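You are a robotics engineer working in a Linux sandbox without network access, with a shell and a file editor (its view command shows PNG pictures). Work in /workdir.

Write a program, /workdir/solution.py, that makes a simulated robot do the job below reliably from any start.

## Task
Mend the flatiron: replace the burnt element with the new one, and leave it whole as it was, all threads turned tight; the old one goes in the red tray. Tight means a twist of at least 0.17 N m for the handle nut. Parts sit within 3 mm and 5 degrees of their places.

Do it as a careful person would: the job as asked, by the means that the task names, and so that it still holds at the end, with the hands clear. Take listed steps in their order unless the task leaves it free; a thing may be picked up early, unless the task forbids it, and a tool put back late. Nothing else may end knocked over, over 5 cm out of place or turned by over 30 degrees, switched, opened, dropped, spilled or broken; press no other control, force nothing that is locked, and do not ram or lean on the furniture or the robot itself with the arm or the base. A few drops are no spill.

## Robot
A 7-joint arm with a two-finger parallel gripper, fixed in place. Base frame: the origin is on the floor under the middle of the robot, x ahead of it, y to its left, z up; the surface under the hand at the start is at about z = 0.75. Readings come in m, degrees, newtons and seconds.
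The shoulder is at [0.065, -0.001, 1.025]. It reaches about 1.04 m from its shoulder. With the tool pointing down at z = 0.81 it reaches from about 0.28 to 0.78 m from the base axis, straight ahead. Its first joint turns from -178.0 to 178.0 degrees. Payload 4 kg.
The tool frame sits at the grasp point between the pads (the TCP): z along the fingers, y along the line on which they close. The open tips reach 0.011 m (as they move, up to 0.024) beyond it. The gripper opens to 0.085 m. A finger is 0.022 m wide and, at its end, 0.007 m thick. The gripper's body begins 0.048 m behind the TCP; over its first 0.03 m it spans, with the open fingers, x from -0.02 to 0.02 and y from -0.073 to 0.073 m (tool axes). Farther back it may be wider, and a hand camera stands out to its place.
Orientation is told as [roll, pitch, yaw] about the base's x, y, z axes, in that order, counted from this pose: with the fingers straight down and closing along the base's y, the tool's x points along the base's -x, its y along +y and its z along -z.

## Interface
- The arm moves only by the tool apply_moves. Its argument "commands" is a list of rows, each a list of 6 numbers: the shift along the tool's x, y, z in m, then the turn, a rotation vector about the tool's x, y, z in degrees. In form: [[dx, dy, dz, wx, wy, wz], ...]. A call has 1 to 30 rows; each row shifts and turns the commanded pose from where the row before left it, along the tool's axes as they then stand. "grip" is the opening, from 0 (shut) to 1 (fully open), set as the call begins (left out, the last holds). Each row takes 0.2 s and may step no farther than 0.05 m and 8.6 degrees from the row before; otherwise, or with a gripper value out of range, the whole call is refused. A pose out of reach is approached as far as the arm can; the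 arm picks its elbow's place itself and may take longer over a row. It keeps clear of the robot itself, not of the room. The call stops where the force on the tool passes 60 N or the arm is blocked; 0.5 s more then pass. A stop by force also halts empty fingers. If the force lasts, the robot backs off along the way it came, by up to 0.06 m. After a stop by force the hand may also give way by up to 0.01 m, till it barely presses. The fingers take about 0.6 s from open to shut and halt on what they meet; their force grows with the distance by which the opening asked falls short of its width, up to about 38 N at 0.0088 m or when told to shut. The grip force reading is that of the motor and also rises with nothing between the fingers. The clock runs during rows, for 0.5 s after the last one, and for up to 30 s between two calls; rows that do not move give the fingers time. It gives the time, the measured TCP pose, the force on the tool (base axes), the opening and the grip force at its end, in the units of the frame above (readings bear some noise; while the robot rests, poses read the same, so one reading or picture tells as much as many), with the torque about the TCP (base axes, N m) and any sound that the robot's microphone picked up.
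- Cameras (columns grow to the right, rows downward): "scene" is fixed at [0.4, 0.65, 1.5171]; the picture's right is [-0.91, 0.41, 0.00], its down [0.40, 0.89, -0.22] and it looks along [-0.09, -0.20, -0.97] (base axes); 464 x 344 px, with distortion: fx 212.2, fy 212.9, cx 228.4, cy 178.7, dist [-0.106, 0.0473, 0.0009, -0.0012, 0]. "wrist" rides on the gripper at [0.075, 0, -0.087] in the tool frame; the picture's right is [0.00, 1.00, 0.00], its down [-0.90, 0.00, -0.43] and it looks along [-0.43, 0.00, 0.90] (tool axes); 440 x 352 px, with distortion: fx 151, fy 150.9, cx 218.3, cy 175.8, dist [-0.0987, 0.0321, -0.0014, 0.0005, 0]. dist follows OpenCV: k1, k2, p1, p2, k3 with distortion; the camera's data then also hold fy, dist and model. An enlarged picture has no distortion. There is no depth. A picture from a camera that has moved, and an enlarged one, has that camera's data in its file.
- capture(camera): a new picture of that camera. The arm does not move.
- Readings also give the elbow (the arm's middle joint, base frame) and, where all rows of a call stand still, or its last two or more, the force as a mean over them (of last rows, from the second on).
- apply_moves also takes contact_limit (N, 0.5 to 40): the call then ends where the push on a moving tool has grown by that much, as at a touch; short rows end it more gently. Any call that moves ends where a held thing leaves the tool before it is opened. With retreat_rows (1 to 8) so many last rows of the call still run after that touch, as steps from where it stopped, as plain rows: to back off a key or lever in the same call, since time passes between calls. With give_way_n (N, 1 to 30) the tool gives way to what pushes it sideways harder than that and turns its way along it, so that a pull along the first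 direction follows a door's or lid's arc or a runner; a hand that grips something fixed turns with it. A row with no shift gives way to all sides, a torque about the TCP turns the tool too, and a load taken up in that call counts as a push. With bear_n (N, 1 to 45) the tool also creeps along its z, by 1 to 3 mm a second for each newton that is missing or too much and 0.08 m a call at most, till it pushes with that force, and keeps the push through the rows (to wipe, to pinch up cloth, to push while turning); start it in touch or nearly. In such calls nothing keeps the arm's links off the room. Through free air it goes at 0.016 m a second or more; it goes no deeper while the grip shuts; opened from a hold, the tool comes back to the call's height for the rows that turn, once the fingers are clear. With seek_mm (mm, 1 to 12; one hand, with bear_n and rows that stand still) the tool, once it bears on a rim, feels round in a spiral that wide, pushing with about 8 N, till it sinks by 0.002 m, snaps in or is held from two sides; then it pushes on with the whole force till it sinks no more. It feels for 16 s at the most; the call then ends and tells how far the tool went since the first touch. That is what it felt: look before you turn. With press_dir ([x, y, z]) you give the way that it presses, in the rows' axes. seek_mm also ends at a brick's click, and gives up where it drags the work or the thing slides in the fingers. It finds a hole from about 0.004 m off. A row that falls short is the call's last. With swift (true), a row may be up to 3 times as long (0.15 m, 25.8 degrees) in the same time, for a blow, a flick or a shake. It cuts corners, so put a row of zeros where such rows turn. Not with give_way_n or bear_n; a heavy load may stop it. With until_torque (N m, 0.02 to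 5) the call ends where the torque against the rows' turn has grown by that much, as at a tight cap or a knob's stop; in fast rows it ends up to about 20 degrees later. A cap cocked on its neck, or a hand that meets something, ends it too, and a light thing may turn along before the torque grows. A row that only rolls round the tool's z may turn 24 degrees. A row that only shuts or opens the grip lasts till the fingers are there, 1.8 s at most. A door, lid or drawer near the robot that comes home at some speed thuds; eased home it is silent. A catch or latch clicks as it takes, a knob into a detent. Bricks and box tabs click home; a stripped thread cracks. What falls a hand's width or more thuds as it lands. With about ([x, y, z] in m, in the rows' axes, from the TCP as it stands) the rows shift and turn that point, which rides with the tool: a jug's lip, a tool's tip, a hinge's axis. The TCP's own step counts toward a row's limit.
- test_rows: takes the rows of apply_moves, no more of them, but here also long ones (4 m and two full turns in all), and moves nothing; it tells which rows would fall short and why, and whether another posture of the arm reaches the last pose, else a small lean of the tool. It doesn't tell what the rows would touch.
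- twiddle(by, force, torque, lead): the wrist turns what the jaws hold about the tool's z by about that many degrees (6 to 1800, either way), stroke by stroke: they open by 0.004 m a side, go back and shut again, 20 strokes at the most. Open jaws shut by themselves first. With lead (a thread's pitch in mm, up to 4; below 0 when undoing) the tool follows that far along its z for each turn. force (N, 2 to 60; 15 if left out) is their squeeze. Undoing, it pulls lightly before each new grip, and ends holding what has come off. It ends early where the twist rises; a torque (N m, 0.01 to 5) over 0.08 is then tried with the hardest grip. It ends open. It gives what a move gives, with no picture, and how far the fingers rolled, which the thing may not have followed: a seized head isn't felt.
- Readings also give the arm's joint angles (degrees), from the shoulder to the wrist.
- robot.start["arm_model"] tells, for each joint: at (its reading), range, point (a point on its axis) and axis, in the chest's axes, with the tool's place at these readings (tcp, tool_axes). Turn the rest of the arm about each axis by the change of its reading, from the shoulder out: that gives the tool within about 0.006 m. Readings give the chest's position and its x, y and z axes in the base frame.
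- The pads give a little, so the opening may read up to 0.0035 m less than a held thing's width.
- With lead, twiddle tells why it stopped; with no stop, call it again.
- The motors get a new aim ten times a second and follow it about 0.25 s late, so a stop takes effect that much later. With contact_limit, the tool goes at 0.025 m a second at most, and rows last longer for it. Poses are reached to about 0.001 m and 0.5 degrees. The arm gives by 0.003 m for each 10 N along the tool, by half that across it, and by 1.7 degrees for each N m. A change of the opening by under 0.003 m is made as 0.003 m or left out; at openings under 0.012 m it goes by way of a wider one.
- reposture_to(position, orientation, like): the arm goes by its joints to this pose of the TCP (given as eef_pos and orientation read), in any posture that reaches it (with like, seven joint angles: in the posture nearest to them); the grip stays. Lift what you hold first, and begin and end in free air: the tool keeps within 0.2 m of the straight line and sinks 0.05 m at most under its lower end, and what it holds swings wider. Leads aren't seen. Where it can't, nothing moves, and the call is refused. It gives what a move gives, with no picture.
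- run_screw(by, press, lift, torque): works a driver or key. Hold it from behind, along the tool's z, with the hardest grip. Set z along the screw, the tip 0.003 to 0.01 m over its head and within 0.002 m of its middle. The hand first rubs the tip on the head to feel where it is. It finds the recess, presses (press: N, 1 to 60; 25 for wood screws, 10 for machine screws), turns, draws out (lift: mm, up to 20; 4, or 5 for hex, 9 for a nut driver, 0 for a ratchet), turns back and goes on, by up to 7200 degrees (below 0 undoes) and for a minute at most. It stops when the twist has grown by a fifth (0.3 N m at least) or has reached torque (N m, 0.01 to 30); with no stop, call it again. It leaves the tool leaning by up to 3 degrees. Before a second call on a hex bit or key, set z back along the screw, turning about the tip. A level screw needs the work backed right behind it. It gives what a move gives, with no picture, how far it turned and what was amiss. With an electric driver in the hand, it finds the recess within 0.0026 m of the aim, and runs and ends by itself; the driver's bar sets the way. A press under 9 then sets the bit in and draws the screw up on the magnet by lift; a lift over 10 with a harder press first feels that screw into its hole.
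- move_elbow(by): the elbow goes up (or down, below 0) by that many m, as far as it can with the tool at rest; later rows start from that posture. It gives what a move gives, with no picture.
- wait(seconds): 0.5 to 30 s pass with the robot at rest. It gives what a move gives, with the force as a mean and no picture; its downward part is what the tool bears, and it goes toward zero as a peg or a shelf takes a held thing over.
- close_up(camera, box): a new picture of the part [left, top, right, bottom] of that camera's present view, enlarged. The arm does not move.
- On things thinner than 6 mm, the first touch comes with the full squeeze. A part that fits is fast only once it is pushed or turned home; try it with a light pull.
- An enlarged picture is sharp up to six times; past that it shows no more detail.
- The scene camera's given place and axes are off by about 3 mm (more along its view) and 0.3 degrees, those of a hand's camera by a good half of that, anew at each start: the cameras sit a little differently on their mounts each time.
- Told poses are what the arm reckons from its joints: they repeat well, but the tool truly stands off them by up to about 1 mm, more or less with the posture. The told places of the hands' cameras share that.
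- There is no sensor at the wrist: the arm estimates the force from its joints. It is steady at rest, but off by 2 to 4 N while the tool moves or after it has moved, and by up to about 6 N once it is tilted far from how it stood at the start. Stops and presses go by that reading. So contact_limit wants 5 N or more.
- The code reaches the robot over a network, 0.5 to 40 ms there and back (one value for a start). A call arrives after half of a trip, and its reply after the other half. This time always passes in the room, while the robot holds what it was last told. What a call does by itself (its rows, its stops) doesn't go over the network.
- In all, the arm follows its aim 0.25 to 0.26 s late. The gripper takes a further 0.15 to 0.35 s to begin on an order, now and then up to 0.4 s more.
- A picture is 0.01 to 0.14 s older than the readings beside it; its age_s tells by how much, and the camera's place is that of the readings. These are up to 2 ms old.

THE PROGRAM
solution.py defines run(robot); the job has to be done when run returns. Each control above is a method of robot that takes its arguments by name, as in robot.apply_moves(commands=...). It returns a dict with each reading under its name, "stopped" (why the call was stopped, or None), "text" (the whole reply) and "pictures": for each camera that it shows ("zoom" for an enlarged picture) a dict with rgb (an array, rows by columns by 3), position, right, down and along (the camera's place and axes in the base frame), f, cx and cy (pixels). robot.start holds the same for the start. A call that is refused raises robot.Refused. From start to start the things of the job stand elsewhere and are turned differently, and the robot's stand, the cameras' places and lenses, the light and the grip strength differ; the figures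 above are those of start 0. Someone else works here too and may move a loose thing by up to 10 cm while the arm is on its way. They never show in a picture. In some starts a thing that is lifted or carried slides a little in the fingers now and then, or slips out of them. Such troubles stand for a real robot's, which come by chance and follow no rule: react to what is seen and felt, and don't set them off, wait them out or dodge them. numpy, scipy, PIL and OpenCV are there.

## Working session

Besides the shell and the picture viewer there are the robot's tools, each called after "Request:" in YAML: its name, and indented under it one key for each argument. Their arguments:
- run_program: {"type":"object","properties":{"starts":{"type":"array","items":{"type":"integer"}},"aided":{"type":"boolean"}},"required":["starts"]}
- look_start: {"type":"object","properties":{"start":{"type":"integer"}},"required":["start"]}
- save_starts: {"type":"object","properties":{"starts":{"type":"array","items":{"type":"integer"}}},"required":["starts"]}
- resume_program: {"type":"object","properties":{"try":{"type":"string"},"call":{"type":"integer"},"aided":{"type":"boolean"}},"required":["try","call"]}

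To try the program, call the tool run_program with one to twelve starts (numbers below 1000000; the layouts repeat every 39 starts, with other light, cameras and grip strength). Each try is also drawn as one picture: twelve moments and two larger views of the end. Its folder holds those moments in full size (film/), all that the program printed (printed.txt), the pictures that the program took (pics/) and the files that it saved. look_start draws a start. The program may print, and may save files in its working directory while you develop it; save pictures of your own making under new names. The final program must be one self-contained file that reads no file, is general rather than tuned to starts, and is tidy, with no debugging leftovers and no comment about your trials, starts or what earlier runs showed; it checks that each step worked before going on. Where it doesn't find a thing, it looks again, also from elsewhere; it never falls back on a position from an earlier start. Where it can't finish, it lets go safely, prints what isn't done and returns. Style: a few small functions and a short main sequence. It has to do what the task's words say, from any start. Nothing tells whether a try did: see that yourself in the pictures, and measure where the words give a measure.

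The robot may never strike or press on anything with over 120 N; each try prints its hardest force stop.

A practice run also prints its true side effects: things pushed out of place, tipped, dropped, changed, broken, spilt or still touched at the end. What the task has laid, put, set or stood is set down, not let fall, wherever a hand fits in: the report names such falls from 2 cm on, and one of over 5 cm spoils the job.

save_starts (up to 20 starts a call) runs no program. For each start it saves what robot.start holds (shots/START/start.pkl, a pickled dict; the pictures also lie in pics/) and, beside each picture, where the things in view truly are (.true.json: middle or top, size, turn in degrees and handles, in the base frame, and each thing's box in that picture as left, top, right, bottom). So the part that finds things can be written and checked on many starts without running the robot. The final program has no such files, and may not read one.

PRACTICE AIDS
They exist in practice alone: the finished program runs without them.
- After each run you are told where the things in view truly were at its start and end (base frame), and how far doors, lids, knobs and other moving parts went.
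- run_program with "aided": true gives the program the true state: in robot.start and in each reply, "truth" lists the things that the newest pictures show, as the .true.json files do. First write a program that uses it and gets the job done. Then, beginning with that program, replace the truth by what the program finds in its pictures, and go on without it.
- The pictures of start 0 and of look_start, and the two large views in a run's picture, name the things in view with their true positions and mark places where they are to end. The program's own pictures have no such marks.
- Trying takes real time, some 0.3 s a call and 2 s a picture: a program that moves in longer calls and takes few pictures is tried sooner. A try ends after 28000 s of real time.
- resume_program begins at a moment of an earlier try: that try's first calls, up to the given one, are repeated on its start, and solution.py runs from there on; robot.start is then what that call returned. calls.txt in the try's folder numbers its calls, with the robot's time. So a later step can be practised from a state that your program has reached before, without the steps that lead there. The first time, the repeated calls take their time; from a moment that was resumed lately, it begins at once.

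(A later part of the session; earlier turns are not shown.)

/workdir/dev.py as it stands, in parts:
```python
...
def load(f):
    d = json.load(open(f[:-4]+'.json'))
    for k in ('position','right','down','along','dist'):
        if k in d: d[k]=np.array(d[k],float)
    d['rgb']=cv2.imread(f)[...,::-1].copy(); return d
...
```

```bash
cd /workdir && cat base.py dev.py t1.py tab.py mm.py; cat solution.py | head -80
```

```text
import numpy as np, cv2
from scipy.spatial.transform import Rotation as Rot
R0 = np.diag([-1.0, 1.0, -1.0])
def rot_of(rpy): return Rot.from_euler('xyz', rpy, degrees=True).as_matrix() @ R0
def down(yaw, pitch=0): return Rot.from_euler('z', yaw, degrees=True).as_matrix() @ Rot.from_euler('y', pitch, degrees=True).as_matrix() @ R0
class Arm:
    def __init__(s, robot):
        s.r = robot; s.last = robot.start if 'eef_pos' in robot.start else robot.wait(seconds=0.5)
    @property
    def p(s): return np.array(s.last['eef_pos'])
    @property
    def R(s): return rot_of(s.last['orientation'])
    def rows(s, p, R, step=0.04, ang=8.0):
        p0, Ra = s.p, s.R
        w = Rot.from_matrix(Ra.T @ R).as_rotvec(degrees=True)
        n = int(max(1, np.ceil(np.linalg.norm(p - p0) / step), np.ceil(np.linalg.norm(w) / ang)))
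        out = []
        for i in range(n):
            out.append([*(Ra.T @ (p - p0) / n), *(w / n)])
            Ra = Ra @ Rot.from_rotvec(w / n, degrees=True).as_matrix()
        return [[float(x) for x in r] for r in out]
    def go(s, p, R=None, step=0.04, **kw):
        rows = s.rows(np.array(p, float), s.R if R is None else R, step)
        for i in range(0, len(rows), 30):
            s.last = s.r.apply_moves(commands=rows[i:i+30], **kw)
            if s.last['stopped']: break
        return s.last
def show(tag, r):
    print('##', tag, '|', ' | '.join(l for l in r['text'].split('\n') if not l.startswith(('chest','elbow'))))
def truth(r, *names):
    for t in r.get('truth') or []:
        if not names or any(n in t['name'] for n in names): print('   T', t)
def T(r, name):
    return [t for t in r['truth'] if t['name'] == name]
def V(*a): return np.array(a, float)
def still(n): return [[0.0]*6]*n
import pickle
def repo(a, p, yaw):
    az = np.degrees(np.arctan2(p[1], p[0]-0.06))
    q7 = (180-az+yaw+180)%360-180
    a.last = a.r.reposture_to(position=[float(x) for x in p], orientation=[0,0,float(yaw)], like=[float(az),45,0,70,0,65,float(q7)])
    show('repo', a.last)
def views(a, c, yaw, tag, z=0.89, set_=((0,0.0), (-80,-0.03), (80,-0.03), (35,-0.08))):
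    robot = a.r; out = []
    for dy, back in set_:
        R = down(yaw+dy)
        a.go([c[0],c[1],z] + R[:,0]*back*-1, R)
        p = robot.close_up(camera='wrist', box=[110,50,330,226])
        out.append((p['pictures']['zoom'], p.get('truth'), a.p, a.R))
    pickle.dump(out, open(tag+'.pkl','wb'))
def brief(tag, r):
    print('#', tag, 't', r['clock'], r['eef_pos'], r['orientation'], 'F', r['force'], 'M', r['wrist_torque'], 'o', r['opening'], r['finger_force'], 'q', r['joint angles'][2], r['joint angles'][6], r['stopped'] and r['stopped'][:60], r.get('sound',''))
def U(d): return V(np.cos(np.radians(d)), np.sin(np.radians(d)), 0)
def roll(d):
    n = int(np.ceil(abs(d)/24)); return [[0,0,0,0,0,d/n]]*n
import json, numpy as np, cv2
def load(f):
    d = json.load(open(f[:-4]+'.json'))
    for k in ('position','right','down','along','dist'):
        if k in d: d[k]=np.array(d[k],float)
    d['rgb']=cv2.imread(f)[...,::-1].copy(); return d
def project(pic, P):
    d = P - pic['position']
    z = d @ pic['along']; x = d @ pic['right'] / z; y = d @ pic['down'] / z
    if 'dist' in pic:
        k1,k2,p1,p2,k3 = pic['dist']; r2 = x*x+y*y; g = 1+r2*(k1+r2*(k2+r2*k3))
        x, y = x*g+2*p1*x*y+p2*(r2+2*x*x), y*g+p1*(r2+2*y*y)+2*p2*x*y
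    return np.stack([pic['f']*x+pic['cx'], pic.get('fy',pic['f'])*y+pic['cy']],-1)
def rect(pic, c, yaw, z, s=0.00025, X=(-0.1,0.12), Y=(-0.06,0.06), grid=True):
    u,v=np.meshgrid(np.arange(*X,s),np.arange(Y[1],Y[0],-s)); a=np.radians(yaw)
    P=np.stack([c[0]+u*np.cos(a)-v*np.sin(a),c[1]+u*np.sin(a)+v*np.cos(a),0*u+z],-1)
    uv=project(pic,P).astype(np.float32)
    im=cv2.remap(pic['rgb'][...,::-1].copy(),uv[...,0],uv[...,1],cv2.INTER_CUBIC)
    if grid:
        for x in np.arange(X[0],X[1],0.01):
            for y in np.arange(Y[0],Y[1],0.01):
                p=(int(round((x-X[0])/s)),int(round((Y[1]-y)/s))); cv2.circle(im,p,2 if abs(x)<1e-6 or abs(y)<1e-6 else 1,(255,0,0),-1)
    return im
from devlib import *
def stack(S, names):
    Z=dict(sole=0,element=0.010,plate=0.014,hood=0.0105,handle=0.039)
    return joined([(S[n],pose(z=Z[n])) for n in names if n in Z]+([(S['nut'],pose(x,0,0.089)) for x in (-.046,.046)] if 'nut' in names else []))
R=lambda r,n:glob.glob(f'runs/{r:03d}_*/pics/{n:03d}_zoom.png')[0]
I=pose(0.4395,0.439,0.75,-173.7)
sets=[(('sole','hood','handle','nut'),I,[(R(4,12),.085),(R(4,15),.085)]),
(('sole','hood','handle'),I,[(R(8,n),.0425) for n in (58,61,64,67)]),
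(('sole','hood'),I,[(R(8,n),.085) for n in (85,88,91,94)]),
(('sole','element','plate'),I,[(R(9,n),.085) for n in (113,115,118,120)]),
(('sole','element'),I,[(R(10,n),.051) for n in (144,146)]),
(('sole',),I,[(R(10,n),.051) for n in (164,166,168)]),
('element',pose(0.3055,0.554,0.75,50),[(R(10,n),.051) for n in (172,174,176)]+[(R(4,20),.085)]),
('plate',pose(0.4495,0.575,0.75,135),[(R(10,n),.051) for n in (137,141,146,166)]),
('hood',pose(0.1198,0.5454,0.75,134.4),[(R(9,111),.085)]),
('handle',pose(0.2298,0.4005,0.75,137),[(R(8,81),.06)]),
('nut',pose(0.33,0.33,0.75,0),[(R(6,25),.0425),(R(8,58),.0425),(R(9,115),.085),(R(10,168),.051)]),
]
if __name__=='__main__':
    S=shapes(P0); ims=[]
    for names,at,fs in sets:
        sh=S[names] if isinstance(names,str) else stack(S,names)
        vs=[mkview(*f) for f in fs]; t=time.time()
        p,sc,m=fit(vs,sh,at,mount_freedom=np.array([.0015,.0015,.0015,.2,.2,.2]))
        print(names,(six_of(inv(at)@p)*[1e3,1e3,1e3,1,1,1]).round(2),round(sc,2),(six_of(m)*[1e3,1e3,1e3,1,1,1]).round(2),round(time.time()-t,2),vs[0].grain)
        v=vs[1 if len(vs)>1 else 0]; v.camera=v.camera@m
        ims.append(draw(v,[(sh,p)])[100:600,130:750])
    grid(ims[:9],3)
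import pickle, numpy as np, json
for s in range(39):
    d=pickle.load(open(f'shots/{s}/start.pkl','rb'))
    t={}
    for c in ('scene','wrist'):
        for x in json.load(open(f'shots/{s}/pics/000_{c}.true.json'))['things']:
            t[x['name']]=x
    f=lambda k:(lambda x:'%.2f,%.2f r%.2f y%4d'%(*x.get('centre',x.get('top'))[:2],np.hypot(*x.get('centre',x.get('top'))[:2]),x['yaw']))(t[k]) if k in t else '-'
    print(s,np.round(d['eef_pos'],2),'I',f('iron hood'),'N',f('new element'),'T',f('red tray'),'L',f('leaflet'), [k for k in t if k not in ('iron hood','new element','red tray','leaflet','iron soleplate','iron handle','handle nut')], t['iron soleplate']['foot_top_z'][0])
import sys, cv2, numpy as np, os
# mm.py out cols scale files...
out, cols, sc = sys.argv[1], int(sys.argv[2]), float(sys.argv[3])
ims=[]
for f in sys.argv[4:]:
    im=cv2.imread(f); im=cv2.resize(im,None,fx=sc,fy=sc,interpolation=cv2.INTER_CUBIC if sc>1 else cv2.INTER_AREA)
    cv2.putText(im,os.path.basename(f)[:-4],(3,14),0,0.45,(0,255,255),1); ims.append(im)
H=max(i.shape[0] for i in ims); W=max(i.shape[1] for i in ims)
ims=[cv2.copyMakeBorder(i,0,H-i.shape[0],0,W-i.shape[1],0) for i in ims]
while len(ims)%cols: ims.append(np.zeros_like(ims[0]))
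cv2.imwrite(out,np.vstack([np.hstack(ims[i:i+cols]) for i in range(0,len(ims),cols)]))
import numpy as np, cv2
from scipy.spatial.transform import Rotation as Rot
R0 = np.diag([-1.0, 1.0, -1.0])
def rot_of(rpy): return Rot.from_euler('xyz', rpy, degrees=True).as_matrix() @ R0
def down(yaw, pitch=0): return Rot.from_euler('z', yaw, degrees=True).as_matrix() @ Rot.from_euler('y', pitch, degrees=True).as_matrix() @ R0
class Arm:
    def __init__(s, robot):
        s.r = robot; s.last = robot.start if 'eef_pos' in robot.start else robot.wait(seconds=0.5)
    @property
    def p(s): return np.array(s.last['eef_pos'])
    @property
    def R(s): return rot_of(s.last['orientation'])
    def rows(s, p, R, step=0.04, ang=8.0):
        p0, Ra = s.p, s.R
        w = Rot.from_matrix(Ra.T @ R).as_rotvec(degrees=True)
        n = int(max(1, np.ceil(np.linalg.norm(p - p0) / step), np.ceil(np.linalg.norm(w) / ang)))
        out = []
        for i in range(n):
            out.append([*(Ra.T @ (p - p0) / n), *(w / n)])
            Ra = Ra @ Rot.from_rotvec(w / n, degrees=True).as_matrix()
        return [[float(x) for x in r] for r in out]
    def go(s, p, R=None, step=0.04, **kw):
        rows = s.rows(np.array(p, float), s.R if R is None else R, step)
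        for i in range(0, len(rows), 30):
            s.last = s.r.apply_moves(commands=rows[i:i+30], **kw)
            if s.last['stopped']: break
        return s.last
def show(tag, r):
    print('##', tag, '|', ' | '.join(l for l in r['text'].split('\n') if not l.startswith(('chest','elbow'))))
def truth(r, *names):
    for t in r.get('truth') or []:
        if not names or any(n in t['name'] for n in names): print('   T', t)
def T(r, name):
    return [t for t in r['truth'] if t['name'] == name]
def V(*a): return np.array(a, float)
def still(n): return [[0.0]*6]*n
import pickle
def repo(a, p, yaw):
    az = np.degrees(np.arctan2(p[1], p[0]-0.06))
    q7 = (180-az+yaw+180)%360-180
    a.last = a.r.reposture_to(position=[float(x) for x in p], orientation=[0,0,float(yaw)], like=[float(az),45,0,70,0,65,float(q7)])
    show('repo', a.last)
def views(a, c, yaw, tag, z=0.89, set_=((0,0.0), (-80,-0.03), (80,-0.03), (35,-0.08))):
    robot = a.r; out = []
    for dy, back in set_:
        R = down(yaw+dy)
        a.go([c[0],c[1],z] + R[:,0]*back*-1, R)
        p = robot.close_up(camera='wrist', box=[110,50,330,226])
        out.append((p['pictures']['zoom'], p.get('truth'), a.p, a.R))
    pickle.dump(out, open(tag+'.pkl','wb'))
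def brief(tag, r):
    print('#', tag, 't', r['clock'], r['eef_pos'], r['orientation'], 'F', r['force'], 'M', r['wrist_torque'], 'o', r['opening'], r['finger_force'], 'q', r['joint angles'][2], r['joint angles'][6], r['stopped'] and r['stopped'][:60], r.get('sound',''))
def U(d): return V(np.cos(np.radians(d)), np.sin(np.radians(d)), 0)
def roll(d):
    n = int(np.ceil(abs(d)/24)); return [[0,0,0,0,0,d/n]]*n
Z=[165,140,275,228]
def tr(robot): return [t['yaw'] for t in robot.close_up(camera='wrist', box=Z)['truth'] if t['name'] in ('handle nut','iron soleplate')][:2]
def run(robot):
    a = Arm(robot)
    a.last = robot.apply_moves(commands=roll(-100))
    a.last = robot.apply_moves(commands=still(1), grip=0); brief('shut', a.last)
    for k in range(20):
        a.last = robot.apply_moves(commands=[[0,0,0,0,0,10]])
        m=[a.last['wrist_torque'][2]]+[robot.wait(seconds=0.5)['wrist_torque'][2] for i in range(2)]
        print(k, a.last['orientation'], m, a.last['force'], a.last['opening'], tr(robot))
    for k in range(8):
        a.last = robot.apply_moves(commands=[[0,0,0,0,0,-10]])
        m=[a.last['wrist_torque'][2]]+[robot.wait(seconds=0.5)['wrist_torque'][2] for i in range(2)]
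        print(k, a.last['orientation'], m, a.last['force'], a.last['opening'], tr(robot))
    a.last = robot.twiddle(by=400, force=30, torque=0.3, lead=1); print(a.last['text']); print(tr(robot))
```

```bash
cd /workdir && python3 tab.py; cat shots/3/pics/000_scene.true.json | head -c 3000; ls runs/*/pics | head -50; cat runs/004_start12/printed.txt | head -40
```

```text
0 [0.13 0.44 1.03] I 0.35,0.31 r0.47 y-142 N 0.25,0.51 r0.57 y   3 T 0.55,0.27 r0.61 y 134 L 0.01,0.68 r0.68 y -46 [] 0.75
1 [0.45 0.02 1.08] I 0.52,0.31 r0.61 y-137 N 0.42,0.46 r0.62 y 175 T 0.75,0.28 r0.80 y 145 L - [] 0.75
2 [0.46 0.03 1.11] I 0.34,0.38 r0.51 y 165 N 0.07,0.53 r0.53 y -50 T 0.57,0.23 r0.61 y -35 L - [] 0.75
3 [0.03 0.38 1.07] I 0.48,0.40 r0.63 y-117 N 0.29,0.50 r0.58 y 106 T 0.67,0.32 r0.74 y 133 L - [] 0.75
4 [0.04 0.37 1.11] I 0.52,0.46 r0.70 y-128 N 0.32,0.53 r0.61 y -37 T 0.70,0.30 r0.76 y 101 L - [] 0.75
5 [ 0.46 -0.03  1.1 ] I 0.48,0.43 r0.65 y-123 N 0.29,0.54 r0.62 y  62 T 0.66,0.33 r0.74 y 139 L - [] 0.75
6 [ 0.46 -0.01  1.07] I 0.48,0.41 r0.63 y-121 N 0.33,0.54 r0.64 y  62 T 0.69,0.30 r0.75 y 131 L - [] 0.75
7 [0.35 0.23 1.1 ] I 0.40,0.37 r0.55 y 163 N 0.20,0.47 r0.51 y  43 T 0.61,0.27 r0.67 y -38 L - [] 0.75
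8 [0.28 0.38 1.04] I 0.52,0.45 r0.69 y-133 N 0.29,0.43 r0.52 y 148 T 0.67,0.26 r0.72 y 151 L 0.30,0.67 r0.73 y -41 [] 0.75
9 [0.45 0.32 1.03] I 0.46,0.48 r0.66 y-169 N 0.30,0.58 r0.66 y  62 T 0.60,0.33 r0.69 y -51 L - [] 0.75
10 [0.43 0.16 1.11] I 0.47,0.51 r0.70 y-102 N 0.34,0.66 r0.74 y  15 T 0.66,0.34 r0.74 y 136 L - [] 0.75
11 [0.08 0.37 1.13] I 0.53,0.44 r0.69 y-144 N 0.36,0.57 r0.68 y  52 T 0.67,0.31 r0.74 y 147 L - [] 0.75
12 [0.03 0.43 1.09] I 0.43,0.44 r0.61 y-173 N 0.31,0.56 r0.64 y  50 T 0.53,0.23 r0.58 y 123 L 0.11,0.79 r0.80 y -43 [] 0.75
13 [0.28 0.37 1.1 ] I 0.56,0.43 r0.71 y-168 N 0.38,0.54 r0.66 y -51 T 0.78,0.33 r0.85 y 143 L - [] 0.75
14 [0.32 0.32 1.04] I 0.45,0.44 r0.63 y-173 N 0.17,0.48 r0.51 y 167 T 0.59,0.26 r0.64 y -49 L - [] 0.75
15 [0.46 0.29 1.04] I 0.59,0.38 r0.70 y-154 N 0.40,0.46 r0.61 y  -6 T 0.72,0.24 r0.76 y -54 L - [] 0.75
16 [0.25 0.28 1.13] I 0.51,0.43 r0.67 y-141 N 0.28,0.57 r0.64 y -43 T 0.64,0.32 r0.71 y 126 L - [] 0.75
17 [0.34 0.31 1.09] I 0.50,0.42 r0.65 y-107 N 0.20,0.55 r0.58 y 117 T 0.71,0.28 r0.77 y 122 L - [] 0.75
18 [0.46 0.3  1.03] I 0.51,0.42 r0.66 y-126 N 0.30,0.54 r0.62 y -39 T 0.65,0.29 r0.72 y -50 L - [] 0.75
19 [0.16 0.39 1.12] I 0.57,0.42 r0.71 y-128 N 0.46,0.53 r0.70 y  15 T 0.74,0.32 r0.81 y 114 L - [] 0.75
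20 [0.45 0.11 1.12] I 0.52,0.27 r0.58 y-121 N 0.34,0.34 r0.49 y   3 T 0.72,0.18 r0.74 y 113 L - [] 0.75
21 [0.14 0.35 1.09] I 0.47,0.24 r0.52 y-164 N 0.17,0.43 r0.46 y 126 T 0.71,0.14 r0.72 y 136 L 0.27,0.58 r0.63 y -45 [] 0.75
22 [0.11 0.45 1.03] I 0.45,0.44 r0.63 y-104 N 0.39,0.68 r0.79 y 113 T 0.66,0.34 r0.74 y 139 L - [] 0.75
23 [0.3  0.35 1.1 ] I 0.51,0.39 r0.64 y-172 N 0.21,0.56 r0.59 y -34 T 0.69,0.29 r0.75 y 136 L - [] 0.75
24 [0.22 0.3  1.13] I 0.53,0.30 r0.61 y-133 N 0.39,0.40 r0.56 y   8 T 0.66,0.15 r0.68 y 129 L 0.22,0.61 r0.65 y -37 [] 0.75
25 [-0.04  0.37  1.08] I 0.41,0.52 r0.66 y -88 N 0.18,0.60 r0.63 y -46 T 0.58,0.37 r0.69 y 150 L - [] 0.75
26 [0.32 0.32 1.1 ] I 0.44,0.48 r0.66 y-102 N 0.15,0.60 r0.61 y -74 T 0.59,0.30 r0.67 y -48 L - [] 0.75
27 [0.52 0.16 1.09] I 0.52,0.42 r0.67 y-123 N 0.36,0.52 r0.63 y -48 T 0.61,0.26 r0.67 y -44 L - [] 0.75
28 [0.24 0.29 1.11] I 0.56,0.43 r0.71 y-138 N 0.22,0.60 r0.63 y 123 T 0.73,0.34 r0.80 y 134 L - [] 0.75
29 [0.48 0.25 1.08] I 0.59,0.38 r0.70 y 165 N 0.32,0.51 r0.60 y -28 T 0.73,0.18 r0.75 y -34 L - [] 0.75
30 [0.55 0.16 1.05] I 0.53,0.33 r0.63 y-172 N 0.39,0.42 r0.57 y-140 T 0.69,0.19 r0.72 y -41 L - [] 0.75
31 [0.08 0.37 1.1 ] I 0.47,0.47 r0.66 y-132 N 0.26,0.54 r0.60 y 169 T 0.60,0.35 r0.69 y 132 L - [] 0.75
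32 [0.48 0.07 1.04] I 0.33,0.31 r0.45 y -80 N 0.13,0.50 r0.52 y -46 T 0.54,0.19 r0.58 y -38 L - [] 0.75
33 [0.45 0.09 1.06] I 0.43,0.44 r0.62 y-171 N 0.16,0.52 r0.55 y -54 T 0.59,0.32 r0.67 y -36 L - [] 0.75
34 [0.26 0.27 1.12] I 0.43,0.46 r0.62 y-107 N 0.11,0.54 r0.55 y 170 T 0.54,0.24 r0.59 y 100 L - [] 0.75
35 [0.51 0.01 1.06] I 0.45,0.39 r0.60 y-117 N 0.23,0.53 r0.57 y -58 T 0.74,0.23 r0.77 y -55 L - [] 0.75
36 [0.39 0.22 1.09] I 0.60,0.30 r0.67 y-126 N 0.45,0.41 r0.61 y 179 T 0.82,0.25 r0.86 y 130 L - [] 0.75
37 [0.25 0.37 1.07] I 0.53,0.41 r0.67 y -87 N 0.31,0.49 r0.58 y -49 T 0.75,0.28 r0.81 y 136 L 0.35,0.73 r0.81 y -45 [] 0.75
38 [0.05 0.46 1.04] I 0.39,0.42 r0.57 y-177 N 0.22,0.52 r0.57 y  22 T 0.54,0.22 r0.58 y 137 L 0.02,0.69 r0.69 y -44 [] 0.75
{"time_s": 0.0, "things": [{"name": "iron soleplate", "centre": [0.477, 0.404, 0.799], "size": [0.2, 0.104, 0.098], "yaw": -117.0, "tilt": 0, "foot_top_z": [0.75, 0.847], "box": [231, 188, 277, 208]}, {"name": "iron hood", "centre": [0.477, 0.404, 0.782], "size": [0.197, 0.102, 0.042], "yaw": -117.0, "tilt": 0, "foot_top_z": [0.76, 0.803], "box": [232, 184, 276, 207]}, {"name": "iron handle", "centre": [0.482, 0.414, 0.814], "size": [0.12, 0.024, 0.05], "yaw": -117.0, "tilt": 0, "foot_top_z": [0.789, 0.839], "box": [240, 185, 268, 198]}, {"name": "new element", "centre": [0.294, 0.504, 0.76], "size": [0.168, 0.082, 0.02], "yaw": 106.0, "tilt": 0, "foot_top_z": [0.75, 0.77], "box": [229, 224, 269, 254]}, {"name": "handle nut", "centre": [0.503, 0.455, 0.846], "size": [0.025, 0.025, 0.014], "yaw": -117.0, "tilt": 0, "foot_top_z": [0.839, 0.853], "box": [241, 181, 246, 188]}, {"name": "handle nut", "centre": [0.461, 0.373, 0.846], "size": [0.025, 0.025, 0.014], "yaw": -117.0, "tilt": 0, "foot_top_z": [0.839, 0.853], "box":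 [262, 185, 268, 191]}, {"name": "red tray", "top": [0.669, 0.323, 0.754], "size": [0.12, 0.21], "yaw": 133.0}]}runs/002_start1/pics:
000_scene.json
000_scene.png
000_wrist.json
000_wrist.png

runs/004_start12/pics:
000_scene.json
000_scene.png
000_wrist.json
000_wrist.png
001_zoom.json
001_zoom.png
003_wrist.json
003_wrist.png
004_zoom.json
004_zoom.png
005_zoom.json
005_zoom.png
006_zoom.json
006_zoom.png
007_zoom.json
007_zoom.png
008_zoom.json
008_zoom.png
011_wrist.json
011_wrist.png
012_zoom.json
012_zoom.png
014_wrist.json
014_wrist.png
015_zoom.json
015_zoom.png
019_wrist.json
019_wrist.png
020_zoom.json
020_zoom.png

runs/005_start12/pics:
000_scene.json
000_scene.png
000_wrist.json
000_wrist.png
002_wrist.json
002_wrist.png
003_zoom.json
003_zoom.png
004_zoom.json
004_zoom.png
005_zoom.json
[{'name': 'iron soleplate', 'centre': [0.429, 0.438, 0.799], 'size': [0.2, 0.104, 0.098], 'yaw': -173.0, 'tilt': 0, 'foot_top_z': [0.75, 0.847]}, {'name': 'iron hood', 'centre': [0.429, 0.438, 0.782], 'size': [0.197, 0.102, 0.042], 'yaw': -173.0, 'tilt': 0, 'foot_top_z': [0.76, 0.803]}, {'name': 'iron handle', 'centre': [0.44, 0.439, 0.814], 'size': [0.12, 0.024, 0.05], 'yaw': -173.0, 'tilt': 0, 'foot_top_z': [0.789, 0.839]}, {'name': 'new element', 'centre': [0.309, 0.558, 0.76], 'size': [0.168, 0.082, 0.02], 'yaw': 50.0, 'tilt': 0, 'foot_top_z': [0.75, 0.77]}, {'name': 'handle nut', 'centre': [0.485, 0.444, 0.846], 'size': [0.025, 0.025, 0.014], 'yaw': -173.0, 'tilt': 0, 'foot_top_z': [0.839, 0.853]}, {'name': 'handle nut', 'centre': [0.394, 0.434, 0.846], 'size': [0.025, 0.025, 0.014], 'yaw': -173.0, 'tilt': 0, 'foot_top_z': [0.839, 0.853]}, {'name': 'red tray', 'top': [0.531, 0.231, 0.754], 'size': [0.12, 0.21], 'yaw': 123.0}, {'name': 'leaflet', 'centre': [0.114, 0.791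, 0.874], 'size': [0.3, 0.183, 0.248], 'yaw': -43.0, 'tilt': 0, 'foot_top_z': [0.75, 0.998]}]
2.17 times; it has an f, cx and cy of its own
{'position': array([0.22  , 0.65  , 1.5171]), 'right': array([-0.7819,  0.6234,  0.    ]), 'down': array([ 0.6014,  0.7543, -0.2633]), 'along': array([-0.1642, -0.2059, -0.9647]), 'f': 460.6, 'cx': -3.6, 'cy': 137.0, 'age_s': 0.028, 'rgb': (348, 464, 3)}
clock: 2.7
eef_pos: [-0.0265, 0.6434, 0.9909]
orientation: [-0.2, -29.9, 47.3]
force: [-1.3, -1.1, -3.0]
wrist_torque: [0.37, -0.24, -0.28]
opening: 0.0853
finger_force: 0.1
joint angles: [102.8, 39.8, -13.7, 67.9, 40.1, 65.2, 99.9]
elbow: [0.0059, 0.263, 1.3487]
joints allow a turn about the tool's z of: [20.0, -80.0]
chest position: [0.0, 0.0002, 1.0248]
chest axes: [[1.0, 0.0, 0.0], [0.0, 1.0, 0.0], [0.0, 0.0, 1.0]] dict_keys(['stopped', 'text', 'clock', 'eef_pos', 'orientation', 'force', 'wrist_torque', 'opening', 'finger_force', 'joint angles', 'elbow', "joints allow a turn about the tool's z of", 'chest position', 'chest axes', 'truth', 'pictures']) dict_keys([])
```

View /workdir/start0/pics/000_scene.png

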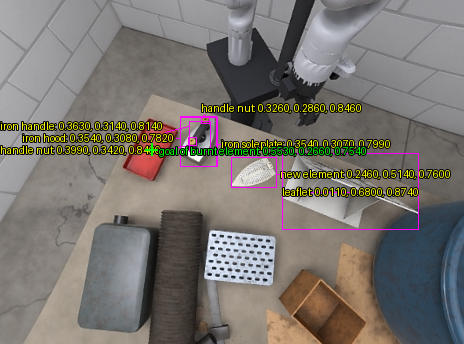

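```bash
cd /workdir && python3 mm.py view/a.png 4 1 $(for s in 1 3 4 8 13 16 19 22 25 29 32 36; do echo shots/$s/pics/000_scene.png; done); python3 mm.py view/b.png 4 1 $(for s in 1 3 7 8 9 13 14 15 16 17 18 23; do echo shots/$s/pics/000_wrist.png; done); ls runs/008*/pics/*.png runs/009*/pics/*.png runs/010*/pics/*.png | xargs -n1 basename | tr '\n' ' '
```

```text
055_scene.png 057_wrist.png 058_zoom.png 060_wrist.png 061_zoom.png 063_wrist.png 064_zoom.png 066_wrist.png 067_zoom.png 073_wrist.png 074_zoom.png 080_wrist.png 081_zoom.png 084_wrist.png 085_zoom.png 087_wrist.png 088_zoom.png 090_wrist.png 091_zoom.png 093_wrist.png 094_zoom.png 095_zoom.png 101_zoom.png 103_wrist.png 104_zoom.png 110_wrist.png 111_zoom.png 113_zoom.png 115_zoom.png 118_zoom.png 120_zoom.png 121_wrist.png 122_wrist.png 127_zoom.png 129_zoom.png 137_zoom.png 139_zoom.png 141_zoom.png 144_zoom.png 146_zoom.png 150_zoom.png 152_zoom.png 155_zoom.png 161_zoom.png 164_zoom.png 166_zoom.png 168_zoom.png 172_zoom.png 174_zoom.png 176_zoom.png 
```

View /workdir/view/a.png

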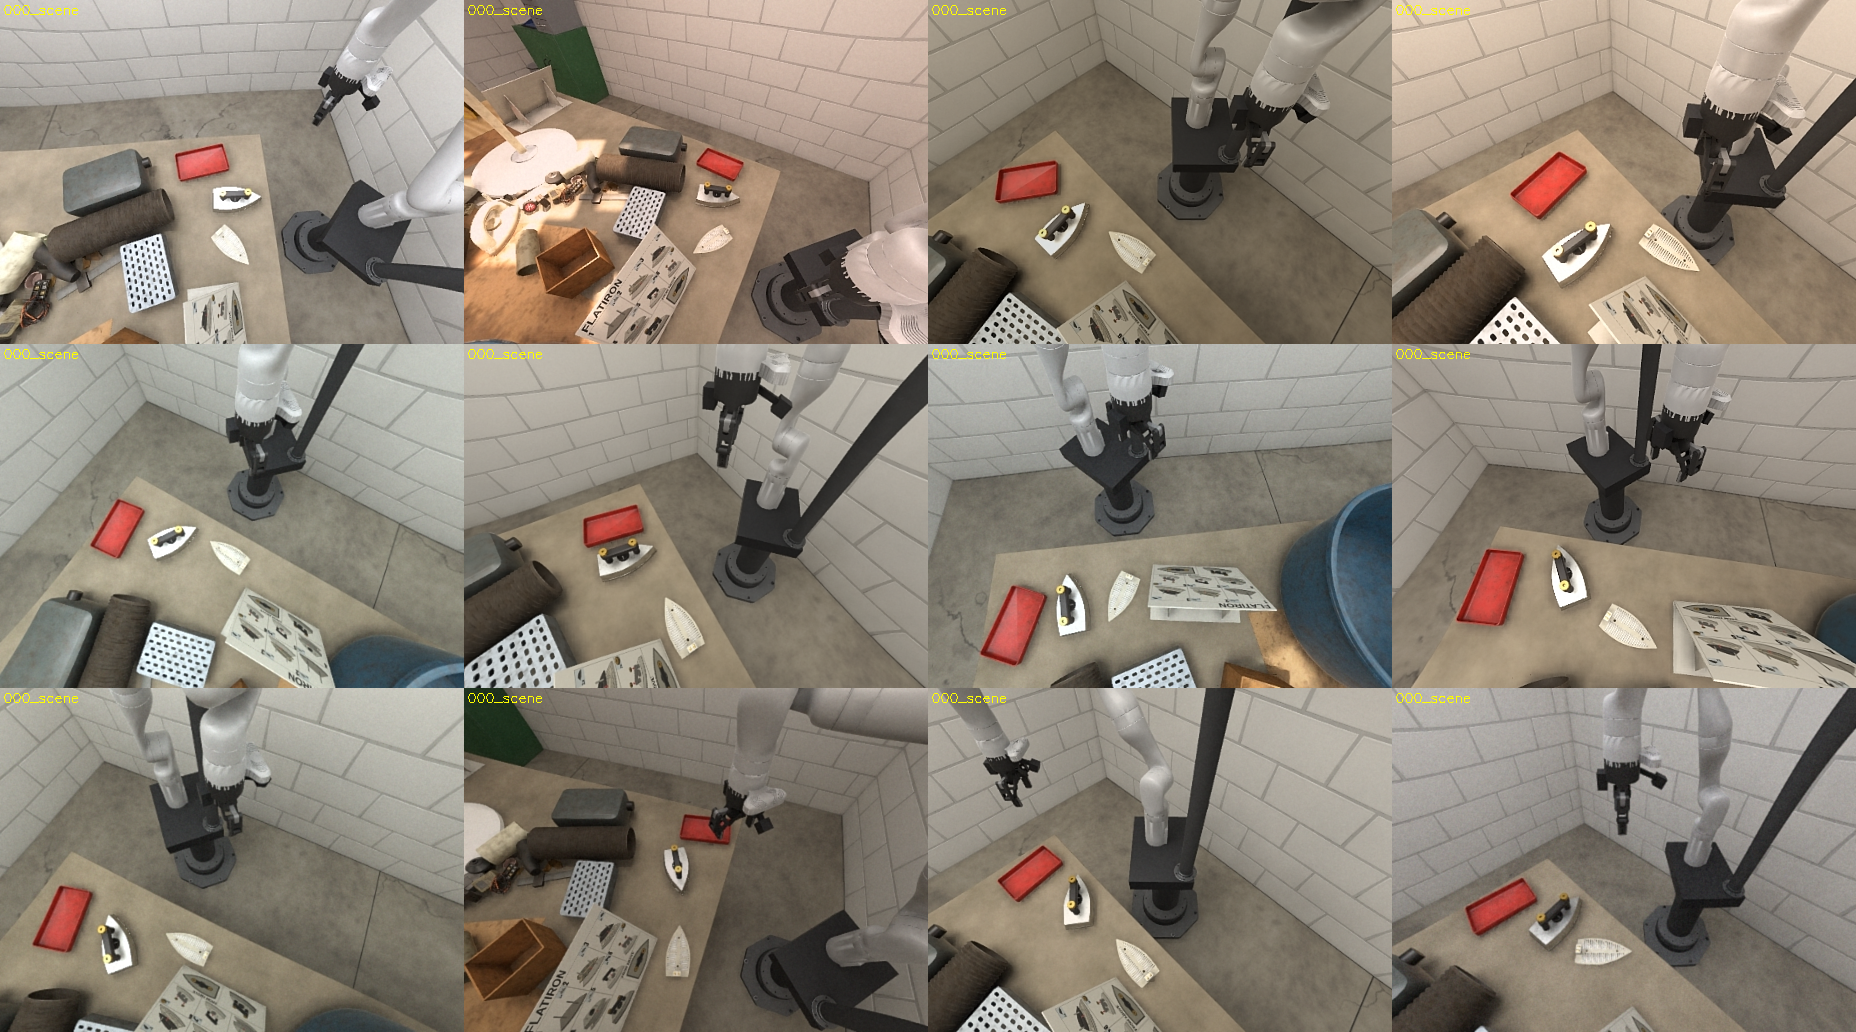

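View /workdir/view/b.png

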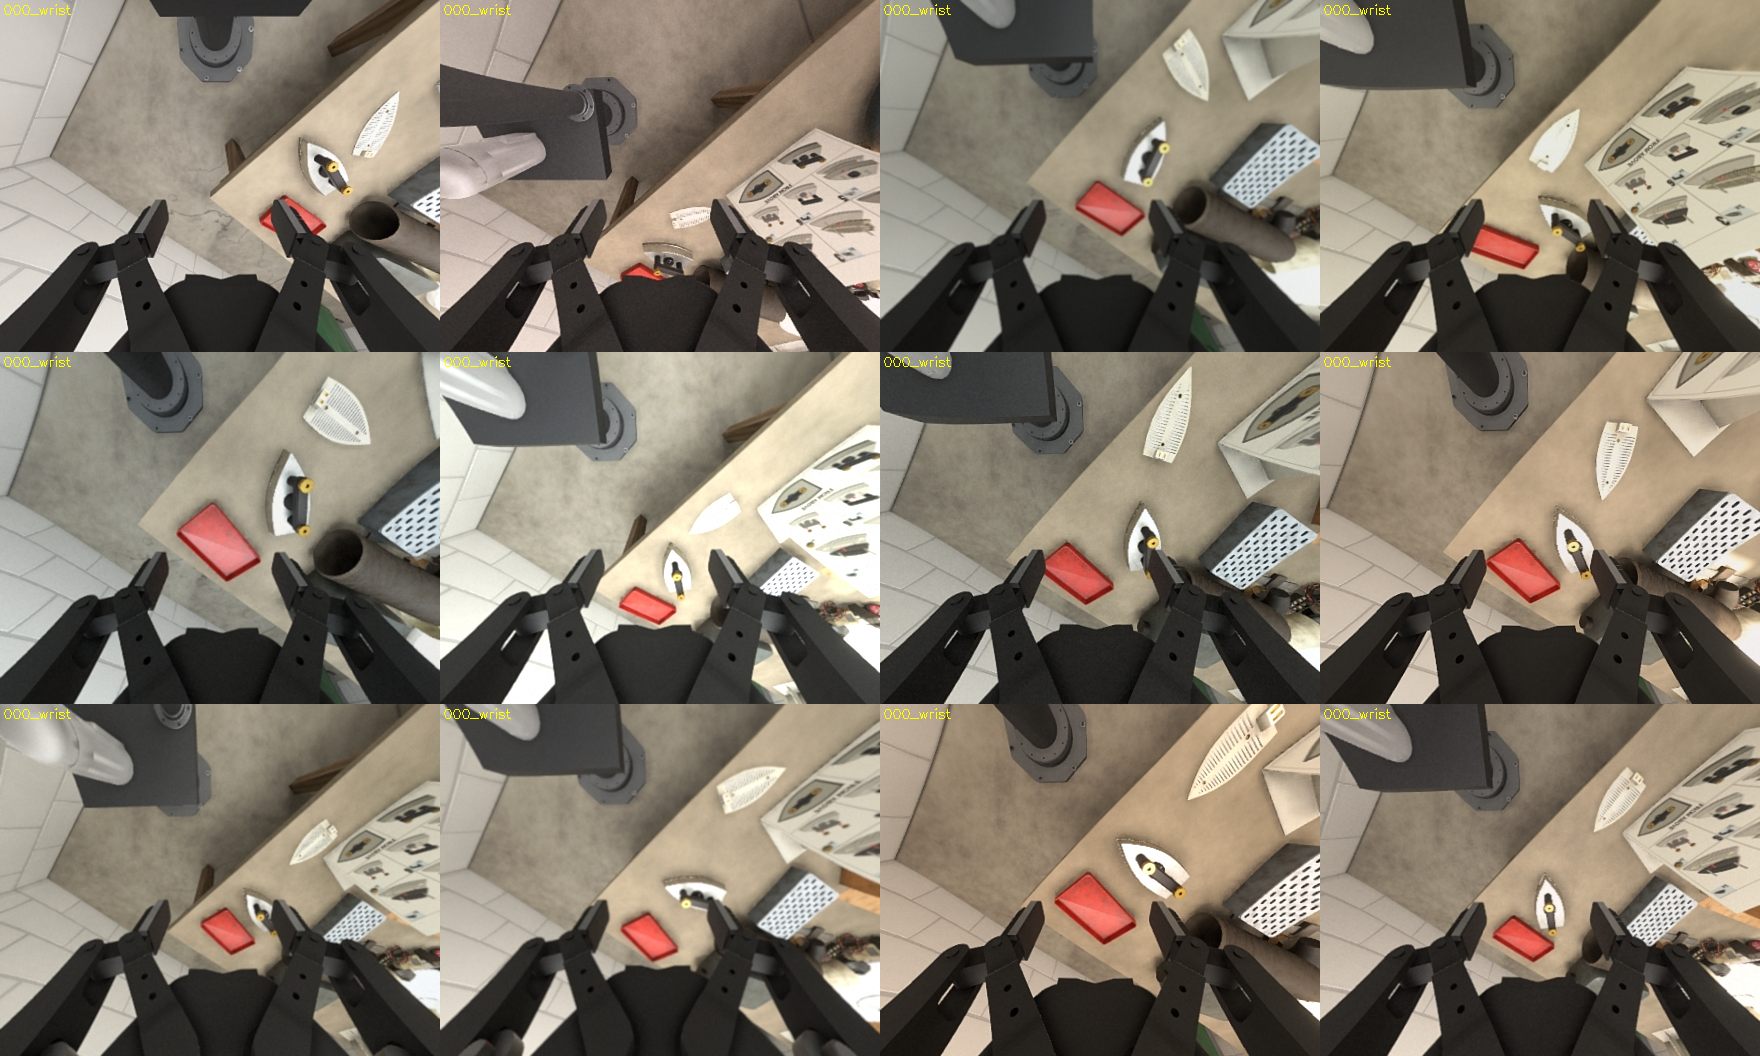

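```bash
cd /workdir && ls runs/006*/pics/*.png runs/007*/pics/*.png runs/011*/pics/*.png runs/012*/pics/*.png | xargs -n1 echo | sed 's/runs\///' | tr '\n' ' '; python3 - <<'E'
import pickle
d=pickle.load(open('shots/12/start.pkl','rb'))
print(d['arm_model'])
print({k:v for k,v in d['pictures']['wrist'].items() if k!='rgb'})
E
python3 mm.py view/a.png 4 1 runs/006*/pics/*zoom.png
```

```text
006_start12/pics/000_scene.png 006_start12/pics/000_wrist.png 006_start12/pics/003_zoom.png 006_start12/pics/008_zoom.png 006_start12/pics/009_wrist.png 006_start12/pics/012_zoom.png 006_start12/pics/013_wrist.png 006_start12/pics/016_zoom.png 006_start12/pics/017_wrist.png 006_start12/pics/019_zoom.png 006_start12/pics/025_zoom.png 006_start12/pics/030_zoom.png 006_start12/pics/034_zoom.png 006_start12/pics/035_wrist.png 006_start12/pics/038_zoom.png 006_start12/pics/039_wrist.png 006_start12/pics/042_zoom.png 006_start12/pics/043_wrist.png 006_start12/pics/045_zoom.png 006_start12/pics/051_zoom.png 006_start12/pics/053_scene.png 007_start12/pics/054_scene.png 007_start12/pics/056_wrist.png 011_start12/pics/177_zoom.png 011_start12/pics/188_zoom.png 011_start12/pics/190_zoom.png 011_start12/pics/201_zoom.png 011_start12/pics/203_zoom.png 011_start12/pics/215_zoom.png 011_start12/pics/217_zoom.png 011_start12/pics/228_zoom.png 011_start12/pics/230_zoom.png 011_start12/pics/233_wrist.png 012_start12/pics/235_wrist.png 012_start12/pics/245_zoom.png 012_start12/pics/249_zoom.png 012_start12/pics/255_zoom.png 012_start12/pics/272_zoom.png 012_start12/pics/289_zoom.png {'at': [93.66, 16.12, 0.27, 79.59, -0.13, 84.23, 86.63], 'range': [[-175.0, 175.0], [-126.0, 126.0], [-175.0, 175.0], [2.0, 145.0], [-175.0, 175.0], [-117.0, 117.0], [-175.0, 175.0]], 'point': [[0.06, 0.0, -0.1284], [0.0654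, 0.0003, 0.0], [0.068, 0.059, 0.2021], [0.0579, 0.1169, 0.4042], [0.0393, 0.3236, 0.3835], [0.0329, 0.4288, 0.3729], [0.0325, 0.429, 0.2055]], 'axis': [[0.0, 0.0, 1.0], [-0.998, -0.0638, 0.0], [0.0177, -0.277, -0.9607], [-0.9982, -0.0593, -0.0013], [0.0589, -0.9933, 0.0995], [-0.9983, -0.0591, 0.0009], [0.001, -0.001, 1.0]], 'slides': [False, False, False, False, False, False, False], 'tcp': [0.0324, 0.4291, 0.0634], 'tool_axes': [[-1.0, -0.0003, 0.001], [-0.0003, 1.0, 0.001], [-0.001, 0.001, -1.0]]}
{'position': array([-0.0426,  0.429 ,  1.175 ]), 'right': array([0.0016, 1.    , 0.001 ]), 'down': array([ 0.9032, -0.0019,  0.4292]), 'along': array([ 4.292e-01,  2.000e-04, -9.032e-01]), 'f': 151.0, 'cx': 218.3, 'cy': 175.8, 'fy': 150.9, 'dist': array([-0.0987,  0.0321, -0.0014,  0.0005,  0.    ]), 'model': 'radial', 'age_s': 0.024}
```

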